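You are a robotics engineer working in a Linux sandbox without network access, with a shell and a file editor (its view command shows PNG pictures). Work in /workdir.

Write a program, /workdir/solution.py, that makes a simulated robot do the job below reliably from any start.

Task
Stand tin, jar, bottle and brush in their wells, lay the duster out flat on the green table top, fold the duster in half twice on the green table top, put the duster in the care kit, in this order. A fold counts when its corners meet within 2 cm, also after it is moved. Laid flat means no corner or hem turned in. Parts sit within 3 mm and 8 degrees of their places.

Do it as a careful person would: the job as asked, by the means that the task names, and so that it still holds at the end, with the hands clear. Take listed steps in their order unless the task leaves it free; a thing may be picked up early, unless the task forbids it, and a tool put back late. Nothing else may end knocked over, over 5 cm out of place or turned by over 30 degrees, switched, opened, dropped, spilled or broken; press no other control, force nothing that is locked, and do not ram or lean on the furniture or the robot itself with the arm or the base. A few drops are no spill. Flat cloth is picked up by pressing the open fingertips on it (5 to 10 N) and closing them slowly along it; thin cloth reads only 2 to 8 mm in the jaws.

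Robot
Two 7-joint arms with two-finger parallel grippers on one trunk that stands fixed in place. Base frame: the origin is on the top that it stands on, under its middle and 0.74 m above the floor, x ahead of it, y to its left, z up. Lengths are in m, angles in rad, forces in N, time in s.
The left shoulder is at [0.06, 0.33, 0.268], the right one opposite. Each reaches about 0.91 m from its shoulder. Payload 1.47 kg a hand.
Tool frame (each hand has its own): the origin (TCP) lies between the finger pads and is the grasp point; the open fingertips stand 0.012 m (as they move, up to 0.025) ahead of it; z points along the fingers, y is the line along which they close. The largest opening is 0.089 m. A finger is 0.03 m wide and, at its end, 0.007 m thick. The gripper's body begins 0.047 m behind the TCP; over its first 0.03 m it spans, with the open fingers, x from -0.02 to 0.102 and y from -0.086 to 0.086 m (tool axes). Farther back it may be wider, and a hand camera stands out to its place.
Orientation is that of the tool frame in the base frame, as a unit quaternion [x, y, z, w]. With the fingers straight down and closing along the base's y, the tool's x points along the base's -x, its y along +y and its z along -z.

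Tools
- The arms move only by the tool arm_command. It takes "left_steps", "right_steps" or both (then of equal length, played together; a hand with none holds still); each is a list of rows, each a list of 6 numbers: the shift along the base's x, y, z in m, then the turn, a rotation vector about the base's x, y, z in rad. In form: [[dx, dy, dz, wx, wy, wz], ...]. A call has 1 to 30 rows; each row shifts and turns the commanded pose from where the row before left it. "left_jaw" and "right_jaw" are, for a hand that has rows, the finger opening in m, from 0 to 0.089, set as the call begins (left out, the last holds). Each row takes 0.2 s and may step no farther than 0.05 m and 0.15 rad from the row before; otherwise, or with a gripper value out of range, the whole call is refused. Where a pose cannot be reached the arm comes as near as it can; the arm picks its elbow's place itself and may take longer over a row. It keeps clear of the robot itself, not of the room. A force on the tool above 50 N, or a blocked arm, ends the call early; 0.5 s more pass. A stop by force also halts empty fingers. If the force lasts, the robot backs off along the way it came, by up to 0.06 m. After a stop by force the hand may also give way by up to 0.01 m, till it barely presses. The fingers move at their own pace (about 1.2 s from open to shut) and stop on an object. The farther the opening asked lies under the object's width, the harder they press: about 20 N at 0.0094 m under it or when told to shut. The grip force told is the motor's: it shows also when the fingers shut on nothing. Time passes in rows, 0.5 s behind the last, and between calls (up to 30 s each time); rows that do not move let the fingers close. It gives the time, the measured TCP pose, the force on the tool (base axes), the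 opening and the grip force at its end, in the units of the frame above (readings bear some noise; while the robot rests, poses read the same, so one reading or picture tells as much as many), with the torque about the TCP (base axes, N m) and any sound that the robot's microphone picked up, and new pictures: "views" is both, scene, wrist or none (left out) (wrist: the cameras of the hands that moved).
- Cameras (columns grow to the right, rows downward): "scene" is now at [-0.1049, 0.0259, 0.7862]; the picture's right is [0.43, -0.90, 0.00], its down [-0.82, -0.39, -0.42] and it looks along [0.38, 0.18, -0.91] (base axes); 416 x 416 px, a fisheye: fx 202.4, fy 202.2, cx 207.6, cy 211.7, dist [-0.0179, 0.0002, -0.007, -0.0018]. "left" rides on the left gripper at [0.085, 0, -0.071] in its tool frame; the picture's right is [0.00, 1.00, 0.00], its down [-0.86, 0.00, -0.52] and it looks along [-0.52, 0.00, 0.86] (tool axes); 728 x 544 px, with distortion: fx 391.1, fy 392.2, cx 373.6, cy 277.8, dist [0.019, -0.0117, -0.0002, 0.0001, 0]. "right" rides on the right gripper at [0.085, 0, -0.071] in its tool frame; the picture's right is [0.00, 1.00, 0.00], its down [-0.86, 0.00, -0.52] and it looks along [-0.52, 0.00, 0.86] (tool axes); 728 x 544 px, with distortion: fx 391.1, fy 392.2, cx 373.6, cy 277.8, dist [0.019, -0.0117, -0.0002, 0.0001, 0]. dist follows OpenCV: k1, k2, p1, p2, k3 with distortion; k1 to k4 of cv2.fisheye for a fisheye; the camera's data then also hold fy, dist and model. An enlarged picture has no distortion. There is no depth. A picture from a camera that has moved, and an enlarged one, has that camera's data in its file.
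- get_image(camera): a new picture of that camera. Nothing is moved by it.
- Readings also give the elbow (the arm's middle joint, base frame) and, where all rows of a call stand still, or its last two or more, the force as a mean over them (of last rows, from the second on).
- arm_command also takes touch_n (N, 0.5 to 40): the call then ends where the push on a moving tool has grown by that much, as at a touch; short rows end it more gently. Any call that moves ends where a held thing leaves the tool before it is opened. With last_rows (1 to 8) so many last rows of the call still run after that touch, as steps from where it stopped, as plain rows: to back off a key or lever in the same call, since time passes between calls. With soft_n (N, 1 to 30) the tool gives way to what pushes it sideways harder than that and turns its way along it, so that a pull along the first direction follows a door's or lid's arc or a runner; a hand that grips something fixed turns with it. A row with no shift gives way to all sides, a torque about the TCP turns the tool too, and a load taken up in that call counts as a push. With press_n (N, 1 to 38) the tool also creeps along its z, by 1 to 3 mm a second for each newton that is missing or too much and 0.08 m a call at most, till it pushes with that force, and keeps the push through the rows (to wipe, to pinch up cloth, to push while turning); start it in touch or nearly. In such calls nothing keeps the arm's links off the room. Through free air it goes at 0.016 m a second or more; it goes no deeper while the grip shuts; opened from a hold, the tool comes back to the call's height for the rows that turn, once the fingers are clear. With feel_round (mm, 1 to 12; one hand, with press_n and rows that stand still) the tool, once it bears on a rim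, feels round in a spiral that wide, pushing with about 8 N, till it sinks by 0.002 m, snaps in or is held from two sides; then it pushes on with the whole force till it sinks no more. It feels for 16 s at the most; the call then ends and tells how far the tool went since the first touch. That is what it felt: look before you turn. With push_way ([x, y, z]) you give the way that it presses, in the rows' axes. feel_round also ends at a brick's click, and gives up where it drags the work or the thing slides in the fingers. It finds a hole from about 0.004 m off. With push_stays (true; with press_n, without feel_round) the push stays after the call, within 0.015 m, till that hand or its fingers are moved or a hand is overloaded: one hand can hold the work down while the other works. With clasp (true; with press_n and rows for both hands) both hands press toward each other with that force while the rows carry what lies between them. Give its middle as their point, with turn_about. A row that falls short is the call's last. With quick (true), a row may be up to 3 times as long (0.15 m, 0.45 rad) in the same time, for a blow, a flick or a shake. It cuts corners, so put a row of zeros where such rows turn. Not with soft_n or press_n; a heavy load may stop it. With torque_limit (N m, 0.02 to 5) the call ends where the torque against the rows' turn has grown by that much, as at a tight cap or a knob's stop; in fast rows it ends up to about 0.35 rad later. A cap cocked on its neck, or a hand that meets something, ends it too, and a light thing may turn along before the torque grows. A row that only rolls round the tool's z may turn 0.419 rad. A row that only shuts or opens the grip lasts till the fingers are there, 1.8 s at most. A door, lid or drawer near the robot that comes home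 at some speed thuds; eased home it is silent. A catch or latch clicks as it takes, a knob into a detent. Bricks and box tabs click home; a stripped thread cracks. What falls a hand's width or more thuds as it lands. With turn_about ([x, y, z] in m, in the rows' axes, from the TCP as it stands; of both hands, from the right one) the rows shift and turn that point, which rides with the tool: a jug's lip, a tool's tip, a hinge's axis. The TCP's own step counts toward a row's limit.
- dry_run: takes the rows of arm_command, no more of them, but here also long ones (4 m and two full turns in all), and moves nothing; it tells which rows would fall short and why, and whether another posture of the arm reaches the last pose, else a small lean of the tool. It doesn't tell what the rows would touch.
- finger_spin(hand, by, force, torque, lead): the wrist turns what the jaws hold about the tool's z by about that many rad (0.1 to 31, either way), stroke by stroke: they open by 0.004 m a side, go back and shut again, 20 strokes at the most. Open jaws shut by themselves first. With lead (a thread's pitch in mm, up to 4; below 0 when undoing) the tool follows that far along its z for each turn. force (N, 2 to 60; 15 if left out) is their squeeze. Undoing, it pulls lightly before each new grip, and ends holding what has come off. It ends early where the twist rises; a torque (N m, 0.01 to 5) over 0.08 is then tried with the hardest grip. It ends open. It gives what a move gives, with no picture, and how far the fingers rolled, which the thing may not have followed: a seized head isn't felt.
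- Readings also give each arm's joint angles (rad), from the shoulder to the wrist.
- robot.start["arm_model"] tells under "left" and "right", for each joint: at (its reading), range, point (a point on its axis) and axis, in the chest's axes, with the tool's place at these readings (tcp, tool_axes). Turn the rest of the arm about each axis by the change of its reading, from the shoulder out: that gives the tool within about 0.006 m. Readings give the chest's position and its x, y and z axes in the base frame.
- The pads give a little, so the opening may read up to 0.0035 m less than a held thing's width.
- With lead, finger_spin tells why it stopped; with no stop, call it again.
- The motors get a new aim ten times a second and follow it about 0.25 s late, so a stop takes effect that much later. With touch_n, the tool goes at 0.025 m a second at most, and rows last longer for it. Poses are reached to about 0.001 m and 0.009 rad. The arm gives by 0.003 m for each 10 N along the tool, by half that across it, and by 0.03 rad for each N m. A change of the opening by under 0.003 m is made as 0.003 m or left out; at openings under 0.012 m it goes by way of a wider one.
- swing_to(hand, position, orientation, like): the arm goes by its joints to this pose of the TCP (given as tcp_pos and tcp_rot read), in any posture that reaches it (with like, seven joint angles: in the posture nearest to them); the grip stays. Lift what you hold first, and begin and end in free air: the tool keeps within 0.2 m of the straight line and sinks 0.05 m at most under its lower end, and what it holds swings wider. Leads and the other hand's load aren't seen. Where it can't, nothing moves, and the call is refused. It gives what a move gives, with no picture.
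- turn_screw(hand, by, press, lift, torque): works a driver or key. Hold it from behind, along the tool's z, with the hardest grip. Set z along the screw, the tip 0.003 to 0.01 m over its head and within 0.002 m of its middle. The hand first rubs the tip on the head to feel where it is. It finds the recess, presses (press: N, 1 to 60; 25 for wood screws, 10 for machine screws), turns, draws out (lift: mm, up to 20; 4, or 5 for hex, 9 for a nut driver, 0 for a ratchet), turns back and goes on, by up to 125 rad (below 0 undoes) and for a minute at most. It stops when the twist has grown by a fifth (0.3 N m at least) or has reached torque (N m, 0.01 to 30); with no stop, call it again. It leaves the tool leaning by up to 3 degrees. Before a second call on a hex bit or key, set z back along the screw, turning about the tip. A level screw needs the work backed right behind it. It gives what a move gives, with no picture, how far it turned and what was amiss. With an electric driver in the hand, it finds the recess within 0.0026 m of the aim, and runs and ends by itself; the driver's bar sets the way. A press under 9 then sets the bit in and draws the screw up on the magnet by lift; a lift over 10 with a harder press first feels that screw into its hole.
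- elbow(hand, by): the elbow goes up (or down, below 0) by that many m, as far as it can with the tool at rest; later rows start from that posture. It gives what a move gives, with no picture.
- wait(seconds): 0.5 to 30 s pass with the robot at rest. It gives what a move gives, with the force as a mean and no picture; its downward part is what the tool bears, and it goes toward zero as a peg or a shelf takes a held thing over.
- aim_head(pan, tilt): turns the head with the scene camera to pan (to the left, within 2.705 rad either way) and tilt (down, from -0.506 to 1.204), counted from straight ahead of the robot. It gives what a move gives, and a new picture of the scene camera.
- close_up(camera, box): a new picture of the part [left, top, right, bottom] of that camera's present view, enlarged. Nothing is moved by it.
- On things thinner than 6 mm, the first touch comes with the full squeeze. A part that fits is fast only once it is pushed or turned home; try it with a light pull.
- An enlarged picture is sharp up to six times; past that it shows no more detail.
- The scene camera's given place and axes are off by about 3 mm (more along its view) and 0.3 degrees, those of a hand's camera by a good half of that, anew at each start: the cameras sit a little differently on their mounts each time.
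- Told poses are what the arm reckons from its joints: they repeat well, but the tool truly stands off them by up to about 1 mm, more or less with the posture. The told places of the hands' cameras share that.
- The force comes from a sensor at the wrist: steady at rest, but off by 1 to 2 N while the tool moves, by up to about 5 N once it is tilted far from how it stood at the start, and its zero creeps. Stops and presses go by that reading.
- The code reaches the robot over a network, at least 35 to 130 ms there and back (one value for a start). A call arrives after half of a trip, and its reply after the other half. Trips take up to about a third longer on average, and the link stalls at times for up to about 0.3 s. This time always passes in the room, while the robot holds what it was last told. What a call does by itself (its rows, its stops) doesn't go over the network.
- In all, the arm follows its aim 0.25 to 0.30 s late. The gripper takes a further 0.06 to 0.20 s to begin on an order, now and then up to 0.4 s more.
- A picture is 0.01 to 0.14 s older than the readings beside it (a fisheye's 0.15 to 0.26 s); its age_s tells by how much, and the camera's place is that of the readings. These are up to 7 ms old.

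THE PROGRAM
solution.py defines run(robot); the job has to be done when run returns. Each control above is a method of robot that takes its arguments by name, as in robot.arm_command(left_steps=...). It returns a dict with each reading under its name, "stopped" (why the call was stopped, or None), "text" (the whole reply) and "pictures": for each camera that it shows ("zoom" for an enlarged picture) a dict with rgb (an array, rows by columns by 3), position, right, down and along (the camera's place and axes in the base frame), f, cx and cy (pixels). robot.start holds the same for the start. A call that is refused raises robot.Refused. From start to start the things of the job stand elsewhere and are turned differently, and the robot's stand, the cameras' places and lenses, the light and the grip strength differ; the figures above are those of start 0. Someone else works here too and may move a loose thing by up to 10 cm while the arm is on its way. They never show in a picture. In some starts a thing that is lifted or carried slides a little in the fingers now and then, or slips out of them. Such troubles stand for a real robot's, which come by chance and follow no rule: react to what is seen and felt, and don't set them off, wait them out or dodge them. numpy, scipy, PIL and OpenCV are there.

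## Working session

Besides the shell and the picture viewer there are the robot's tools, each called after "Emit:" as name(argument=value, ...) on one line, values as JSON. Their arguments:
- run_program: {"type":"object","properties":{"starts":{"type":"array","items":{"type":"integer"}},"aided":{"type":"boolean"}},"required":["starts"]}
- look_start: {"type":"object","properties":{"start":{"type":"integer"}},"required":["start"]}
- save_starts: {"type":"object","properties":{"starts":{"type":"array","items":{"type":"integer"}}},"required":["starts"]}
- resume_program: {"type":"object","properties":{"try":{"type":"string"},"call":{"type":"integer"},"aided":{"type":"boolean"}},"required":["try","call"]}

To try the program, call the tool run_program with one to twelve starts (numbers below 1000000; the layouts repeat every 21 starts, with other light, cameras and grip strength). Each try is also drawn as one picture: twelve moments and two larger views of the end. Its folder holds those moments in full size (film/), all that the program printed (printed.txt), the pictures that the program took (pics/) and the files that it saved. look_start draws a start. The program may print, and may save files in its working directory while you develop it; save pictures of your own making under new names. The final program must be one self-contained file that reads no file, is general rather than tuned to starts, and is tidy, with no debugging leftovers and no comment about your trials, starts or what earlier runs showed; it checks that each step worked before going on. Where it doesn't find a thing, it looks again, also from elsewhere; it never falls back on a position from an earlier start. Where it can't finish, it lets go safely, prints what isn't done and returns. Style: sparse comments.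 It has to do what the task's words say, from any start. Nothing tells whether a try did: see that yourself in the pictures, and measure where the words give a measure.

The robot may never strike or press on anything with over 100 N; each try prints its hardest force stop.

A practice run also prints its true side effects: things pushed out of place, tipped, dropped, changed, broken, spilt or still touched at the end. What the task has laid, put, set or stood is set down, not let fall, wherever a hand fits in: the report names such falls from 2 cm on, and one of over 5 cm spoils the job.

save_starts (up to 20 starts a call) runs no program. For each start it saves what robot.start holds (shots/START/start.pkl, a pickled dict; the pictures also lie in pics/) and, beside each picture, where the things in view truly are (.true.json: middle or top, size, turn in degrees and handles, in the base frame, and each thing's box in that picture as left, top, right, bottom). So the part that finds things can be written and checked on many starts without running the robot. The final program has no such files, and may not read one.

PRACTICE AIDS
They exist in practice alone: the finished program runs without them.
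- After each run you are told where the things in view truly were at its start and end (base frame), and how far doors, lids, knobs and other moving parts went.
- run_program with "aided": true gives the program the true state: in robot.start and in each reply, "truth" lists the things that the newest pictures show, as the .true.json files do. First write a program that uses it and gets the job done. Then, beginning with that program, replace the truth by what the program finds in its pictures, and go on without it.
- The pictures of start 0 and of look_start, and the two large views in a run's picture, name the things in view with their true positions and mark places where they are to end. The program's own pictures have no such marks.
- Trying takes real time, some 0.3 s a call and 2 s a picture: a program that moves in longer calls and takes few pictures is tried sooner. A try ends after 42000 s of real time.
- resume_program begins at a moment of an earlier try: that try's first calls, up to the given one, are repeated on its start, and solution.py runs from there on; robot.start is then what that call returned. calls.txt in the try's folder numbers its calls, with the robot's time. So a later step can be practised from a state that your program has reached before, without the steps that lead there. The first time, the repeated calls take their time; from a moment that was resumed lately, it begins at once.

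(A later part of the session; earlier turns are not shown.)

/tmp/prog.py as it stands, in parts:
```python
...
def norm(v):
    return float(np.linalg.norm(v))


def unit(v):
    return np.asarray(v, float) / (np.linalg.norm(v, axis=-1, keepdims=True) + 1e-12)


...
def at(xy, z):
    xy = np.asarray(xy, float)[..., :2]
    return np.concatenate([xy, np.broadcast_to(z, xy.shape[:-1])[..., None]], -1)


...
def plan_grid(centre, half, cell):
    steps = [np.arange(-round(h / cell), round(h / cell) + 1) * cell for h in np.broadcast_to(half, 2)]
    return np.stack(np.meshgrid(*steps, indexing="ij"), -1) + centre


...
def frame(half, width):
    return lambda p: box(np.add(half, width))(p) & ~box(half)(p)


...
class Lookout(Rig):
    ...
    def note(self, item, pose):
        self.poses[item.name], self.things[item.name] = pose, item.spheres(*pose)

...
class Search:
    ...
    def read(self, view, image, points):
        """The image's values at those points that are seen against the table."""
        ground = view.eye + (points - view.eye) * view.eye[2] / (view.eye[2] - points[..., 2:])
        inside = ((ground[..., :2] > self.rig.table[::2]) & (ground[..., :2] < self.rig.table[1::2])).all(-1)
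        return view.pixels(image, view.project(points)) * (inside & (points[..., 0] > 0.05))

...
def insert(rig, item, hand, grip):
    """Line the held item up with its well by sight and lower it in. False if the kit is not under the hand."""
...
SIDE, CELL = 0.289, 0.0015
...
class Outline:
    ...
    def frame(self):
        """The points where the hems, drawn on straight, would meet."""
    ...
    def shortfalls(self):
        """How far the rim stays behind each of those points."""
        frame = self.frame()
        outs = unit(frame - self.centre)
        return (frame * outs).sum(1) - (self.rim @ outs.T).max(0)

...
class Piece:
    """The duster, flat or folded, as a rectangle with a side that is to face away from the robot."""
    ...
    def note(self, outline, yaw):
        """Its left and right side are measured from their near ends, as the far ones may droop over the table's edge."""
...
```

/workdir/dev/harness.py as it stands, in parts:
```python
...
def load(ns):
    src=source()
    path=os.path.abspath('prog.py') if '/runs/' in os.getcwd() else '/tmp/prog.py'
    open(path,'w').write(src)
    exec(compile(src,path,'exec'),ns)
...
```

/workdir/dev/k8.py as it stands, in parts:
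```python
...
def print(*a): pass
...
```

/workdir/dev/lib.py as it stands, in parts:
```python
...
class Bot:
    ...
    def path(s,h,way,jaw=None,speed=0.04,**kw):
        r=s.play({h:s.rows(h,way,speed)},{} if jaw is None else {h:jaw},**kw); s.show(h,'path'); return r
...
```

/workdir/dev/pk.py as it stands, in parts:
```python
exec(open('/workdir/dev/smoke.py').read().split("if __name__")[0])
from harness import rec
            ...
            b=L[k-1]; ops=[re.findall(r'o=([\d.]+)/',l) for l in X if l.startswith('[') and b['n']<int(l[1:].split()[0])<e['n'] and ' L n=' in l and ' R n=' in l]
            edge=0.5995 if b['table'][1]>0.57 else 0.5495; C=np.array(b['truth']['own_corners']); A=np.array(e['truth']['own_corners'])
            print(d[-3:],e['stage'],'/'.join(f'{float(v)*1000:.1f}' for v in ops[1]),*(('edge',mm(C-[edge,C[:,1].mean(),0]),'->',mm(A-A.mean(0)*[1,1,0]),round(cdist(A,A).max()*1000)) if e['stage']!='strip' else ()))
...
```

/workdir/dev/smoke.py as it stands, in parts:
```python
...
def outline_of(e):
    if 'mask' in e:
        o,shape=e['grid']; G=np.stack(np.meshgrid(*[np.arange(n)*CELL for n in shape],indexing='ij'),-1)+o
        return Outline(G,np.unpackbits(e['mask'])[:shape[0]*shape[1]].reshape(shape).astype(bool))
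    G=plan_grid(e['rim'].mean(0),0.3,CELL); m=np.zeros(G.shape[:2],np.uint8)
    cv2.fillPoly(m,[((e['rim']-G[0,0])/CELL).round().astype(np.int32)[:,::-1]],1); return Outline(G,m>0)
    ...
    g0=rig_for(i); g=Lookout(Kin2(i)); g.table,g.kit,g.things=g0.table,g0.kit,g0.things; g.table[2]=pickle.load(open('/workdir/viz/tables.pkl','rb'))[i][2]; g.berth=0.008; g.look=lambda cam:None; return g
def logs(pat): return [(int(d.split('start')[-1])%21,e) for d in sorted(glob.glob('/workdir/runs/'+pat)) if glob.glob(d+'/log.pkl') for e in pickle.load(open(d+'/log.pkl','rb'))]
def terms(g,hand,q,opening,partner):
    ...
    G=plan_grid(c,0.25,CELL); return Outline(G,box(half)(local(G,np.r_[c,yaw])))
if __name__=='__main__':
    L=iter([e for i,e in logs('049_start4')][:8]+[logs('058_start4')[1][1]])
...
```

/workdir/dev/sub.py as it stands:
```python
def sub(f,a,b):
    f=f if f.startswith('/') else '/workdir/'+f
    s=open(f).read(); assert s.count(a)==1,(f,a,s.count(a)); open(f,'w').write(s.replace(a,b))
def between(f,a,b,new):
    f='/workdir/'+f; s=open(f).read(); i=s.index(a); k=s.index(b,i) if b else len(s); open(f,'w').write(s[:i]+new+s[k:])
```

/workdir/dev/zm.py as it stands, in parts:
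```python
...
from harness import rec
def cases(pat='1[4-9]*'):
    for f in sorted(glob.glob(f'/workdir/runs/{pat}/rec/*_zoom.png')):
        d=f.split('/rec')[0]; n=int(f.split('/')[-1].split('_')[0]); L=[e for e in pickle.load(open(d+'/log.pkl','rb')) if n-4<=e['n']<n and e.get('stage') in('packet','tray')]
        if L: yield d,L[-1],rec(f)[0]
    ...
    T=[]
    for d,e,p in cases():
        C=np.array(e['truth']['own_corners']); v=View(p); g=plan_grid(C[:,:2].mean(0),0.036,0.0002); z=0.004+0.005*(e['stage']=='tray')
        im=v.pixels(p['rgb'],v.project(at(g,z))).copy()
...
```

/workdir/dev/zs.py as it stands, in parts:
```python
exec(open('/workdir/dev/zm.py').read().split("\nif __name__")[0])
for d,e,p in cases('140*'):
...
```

View /workdir/viz/m.png

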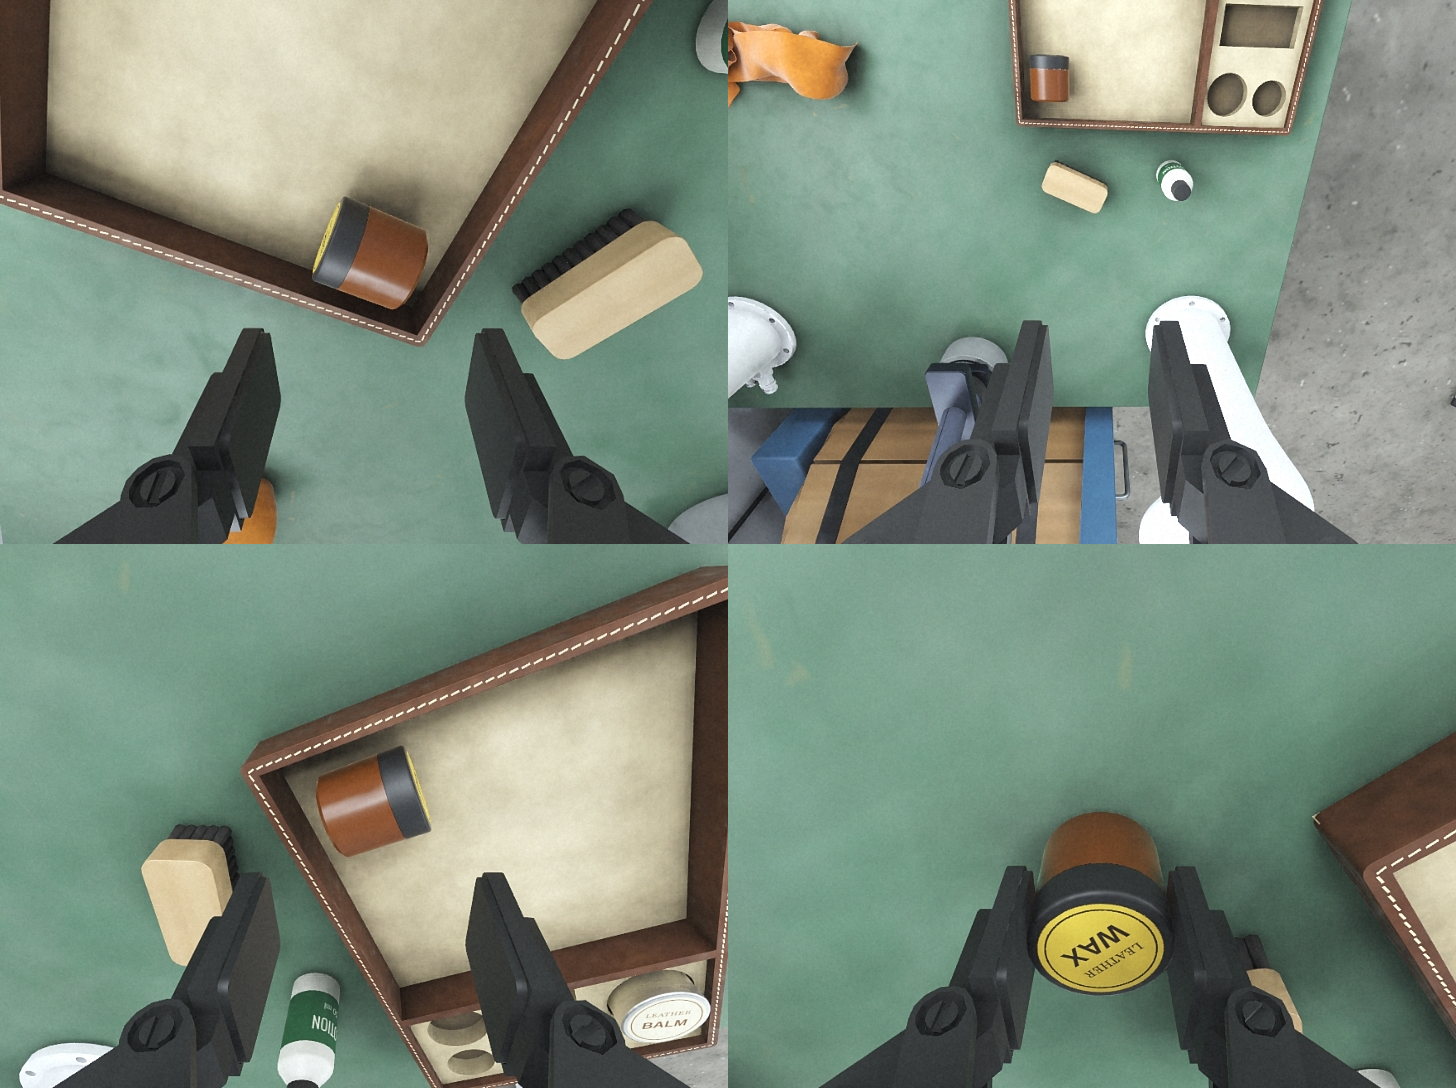

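```bash
cd /workdir && sed -n '/^def line/,/^class /p' src/20_arm.py | head -40; cat > dev/eg.py <<'EOF'
exec(open('/workdir/dev/smoke.py').read().split("if __name__")[0])
mm=lambda v:str((np.array(v)*1000).round().astype(int).tolist()).replace(' ','')
R=[]
for d in sorted(glob.glob('/workdir/runs/14[0-9]_*')):
    L=pickle.load(open(d+'/log.pkl','rb')) if os.path.exists(d+'/log.pkl') else []
    for k,e in enumerate(L):
        if e.get('stage')=='strip':
            j=max(j for j in range(k) if 'fold' in L[j]['note'] and L[j]['area']>0.85*SIDE**2 and '[' not in L[j]['note']); o=outline_of(L[j]); P=Piece(None,o,0.0,(SIDE,SIDE))
            b=[x for x in L[:k] if x['area']>0.85*SIDE**2][-1]; ob=outline_of(b); P.note(ob,0.0); C=np.array(b['truth']['own_corners']); A=np.array(e['truth']['own_corners'])
            I=np.argsort(-C[:,0]); I=np.r_[I[:2][np.argsort(-C[I[:2],1])],I[2:][np.argsort(-C[I[2:],1])]]; ends=P.middles+P.ways*P.lengths/2
            for h,sg in enumerate((1,-1)):
                out=unit([1,sg]); err=A[I[h]]-A[I[2+h]]-[{'140':0.001,'141':-0.0055}.get(d[14:17],0),0,0]; s=o.shortfalls()[((o.frame()-o.centre)@out).argmax()]
                R.append((ends[h]@out-(ob.rim@out).max(),s,d[-3:],'lr'[h],mm(C[I[h]]-at(ends[h],0)),mm(err),round(norm(err)*1000)))
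for r in sorted(R): print(mm(r[0]),mm(r[1]),*r[2:])
EOF
python dev/eg.py
```

```text
def line(start, *stops, step=0.04, turn=0.13, long_way=False, least=1):
    """Poses along straight legs, without the start; long_way turns the other way about the vertical."""
    poses, (p0, R0) = [], start
    for p, R in stops:
        yaw = wrap(angle_of(R[:, 1]) - angle_of(R0[:, 1]))
        if long_way and abs(yaw) > 0.5:
            yaw -= 2 * np.pi * np.sign(yaw)
        rest = rotvec_of(turned(-yaw * UP) @ R @ R0.T)
        n = int(max(least, np.ceil(norm(p - p0) / step), np.ceil((np.hypot(yaw, norm(rest)) + abs(rest[2])) / turn)))
        poses += [(p0 + (p - p0) * t, turned(yaw * t * UP) @ turned(rest * t) @ R0) for t in np.arange(1, n + 1) / n]
        p0, R0 = p, R
    return poses


def together(start, *stops, **pace):
    """Paths of equal length for the hands of these {hand: pose} stops."""
    paths = {hand: [] for hand in start}
    for a, b in zip((start,) + stops, stops):
        count = max(len(line(a[hand], b[hand], **pace)) for hand in start)
        for hand in start:
            paths[hand] += line(a[hand], b[hand], least=count, **pace)
    return paths


-8 -4 209 r [11,-3,0] [-14,1,3] 14
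-8 0 208 l [8,-1,8] [-11,-2,13] 17
-7 -2 171 l [7,2,7] [-2,1,1] 2
-4 -2 173 r [5,-3,2] [-1,-2,2] 3
-4 -4 197 l [8,-1,1] [-4,6,1] 8
-3 -1 169 r [5,-1,-1] [5,-4,-5] 8
-1 -1 169 l [4,-1,-3] [2,1,1] 2
0 1 190 r [-3,-9,1] [-9,1,11] 14
1 -2 209 l [5,0,-4] [-1,-1,6] 6
2 3 174 l [18,-2,-21] [-15,-2,-3] 15
2 -1 207 l [1,0,0] [6,13,-1] 14
3 -1 171 l [-1,0,-5] [-1,7,6] 9
3 2 202 l [-4,-2,-3] [1,1,2] 3
3 3 178 l [1,-3,-2] [8,-1,6] 10
3 4 204 l [2,-4,-2] [7,-1,1] 7
3 3 202 r [2,1,-1] [0,2,3] 4
3 4 209 r [0,9,10] [9,-2,0] 9
4 2 168 r [6,2,-7] [-7,-2,5] 9
4 0 175 l [5,-3,-5] [-2,-6,3] 7
4 7 171 r [-8,4,12] [10,4,7] 13
4 1 191 r [0,-3,-6] [-3,-1,3] 4
4 2 168 l [-5,2,1] [22,5,2] 23
5 7 194 r [0,5,2] [-2,8,1] 8
5 7 173 l [1,-3,-6] [-2,-7,15] 17
5 1 190 l [3,2,-7] [-5,-1,-1] 5
5 8 177 r [2,2,-3] [-1,3,1] 3
6 1 171 r [1,2,-5] [6,-1,2] 6
7 2 168 r [-4,1,-13] [98,10,17] 100
7 9 207 r [-12,12,23] [11,3,1] 11
8 6 177 l [-5,-4,-3] [11,-1,3] 11
8 7 202 l [-10,-3,-3] [3,2,1] 4
8 -3 204 r [1,0,-9] [3,-9,0] 10
9 8 178 r [-4,0,-5] [2,-6,3] 7
9 -1 174 l [-4,4,-18] [7,8,7] 13
9 6 202 r [-18,8,0] [33,20,7] 40
10 4 206 l [5,-1,-20] [3,0,0] 3
10 2 191 l [-5,0,-12] [-10,7,7] 14
10 0 202 l [0,-2,-11] [6,7,4] 10
10 3 199 l [-6,-1,-7] [7,-6,19] 21
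11 11 202 l [-19,-20,17] [33,-23,0] 41
12 12 209 l [-12,-19,8] [23,-10,2] 25
12 4 199 r [-2,1,-9] [9,-1,2] 9
12 10 176 l [-8,-26,7] [43,-29,-2] 52
13 11 202 r [-12,17,12] [24,11,-4] 26
14 8 202 r [-11,4,-12] [17,16,12] 26
14 8 176 r [-11,7,-14] [90,-1,8] 90
15 4 194 l [-5,-5,-14] [7,-3,5] 9
15 3 197 r [-5,4,-23] [-13,8,-1] 16
16 13 174 r [-6,6,-6] [10,10,13] 19
16 7 175 r [-10,4,-8] [17,1,10] 20
17 5 168 l [-13,1,-10] [32,-45,0] 55
19 4 208 r [-18,5,-19] [0,16,8] 18
20 8 206 r [-19,12,-25] [14,19,6] 24
23 24 174 r [-19,5,-15] [24,-3,16] 29
```

```bash
cd /workdir && python - <<'EOF'
import sys; sys.path.insert(0,'dev')
from sub import *
sub('dev/zm.py',"def cases(pat='1[4-9]*'):","def cases(pat='1[4-9]*',stages=('packet','tray')):")
sub('dev/zm.py',"e.get('stage') in('packet','tray')]","e.get('stage') in stages]")
sub('dev/zm.py',"    for d,e,p in cases():","    for d,e,p in cases(sys.argv[1]+'*'):")
sub('dev/zm.py',"plan_grid(C[:,:2].mean(0),0.036","plan_grid(np.median(C[:,:2],0),0.036")
EOF
python dev/zm.py 141; cat dev/zs.py
```

```text
exec(open('/workdir/dev/zm.py').read().split("\nif __name__")[0])
for d,e,p in cases('140*'):
    C=np.array(e['truth']['own_corners']); o=outline_of(e); o.view=View(rec(d+'/'+e['pic'])[0])
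    class R: kit=e['kit']; close_up=Lookout.close_up; call=lambda s,*a,**k:{'pictures':{'zoom':p}}
    print(d[-3:],e['stage'],pairs(C),round(corner_spread(R(),o,C[:,:2].mean(0))*1000))
```

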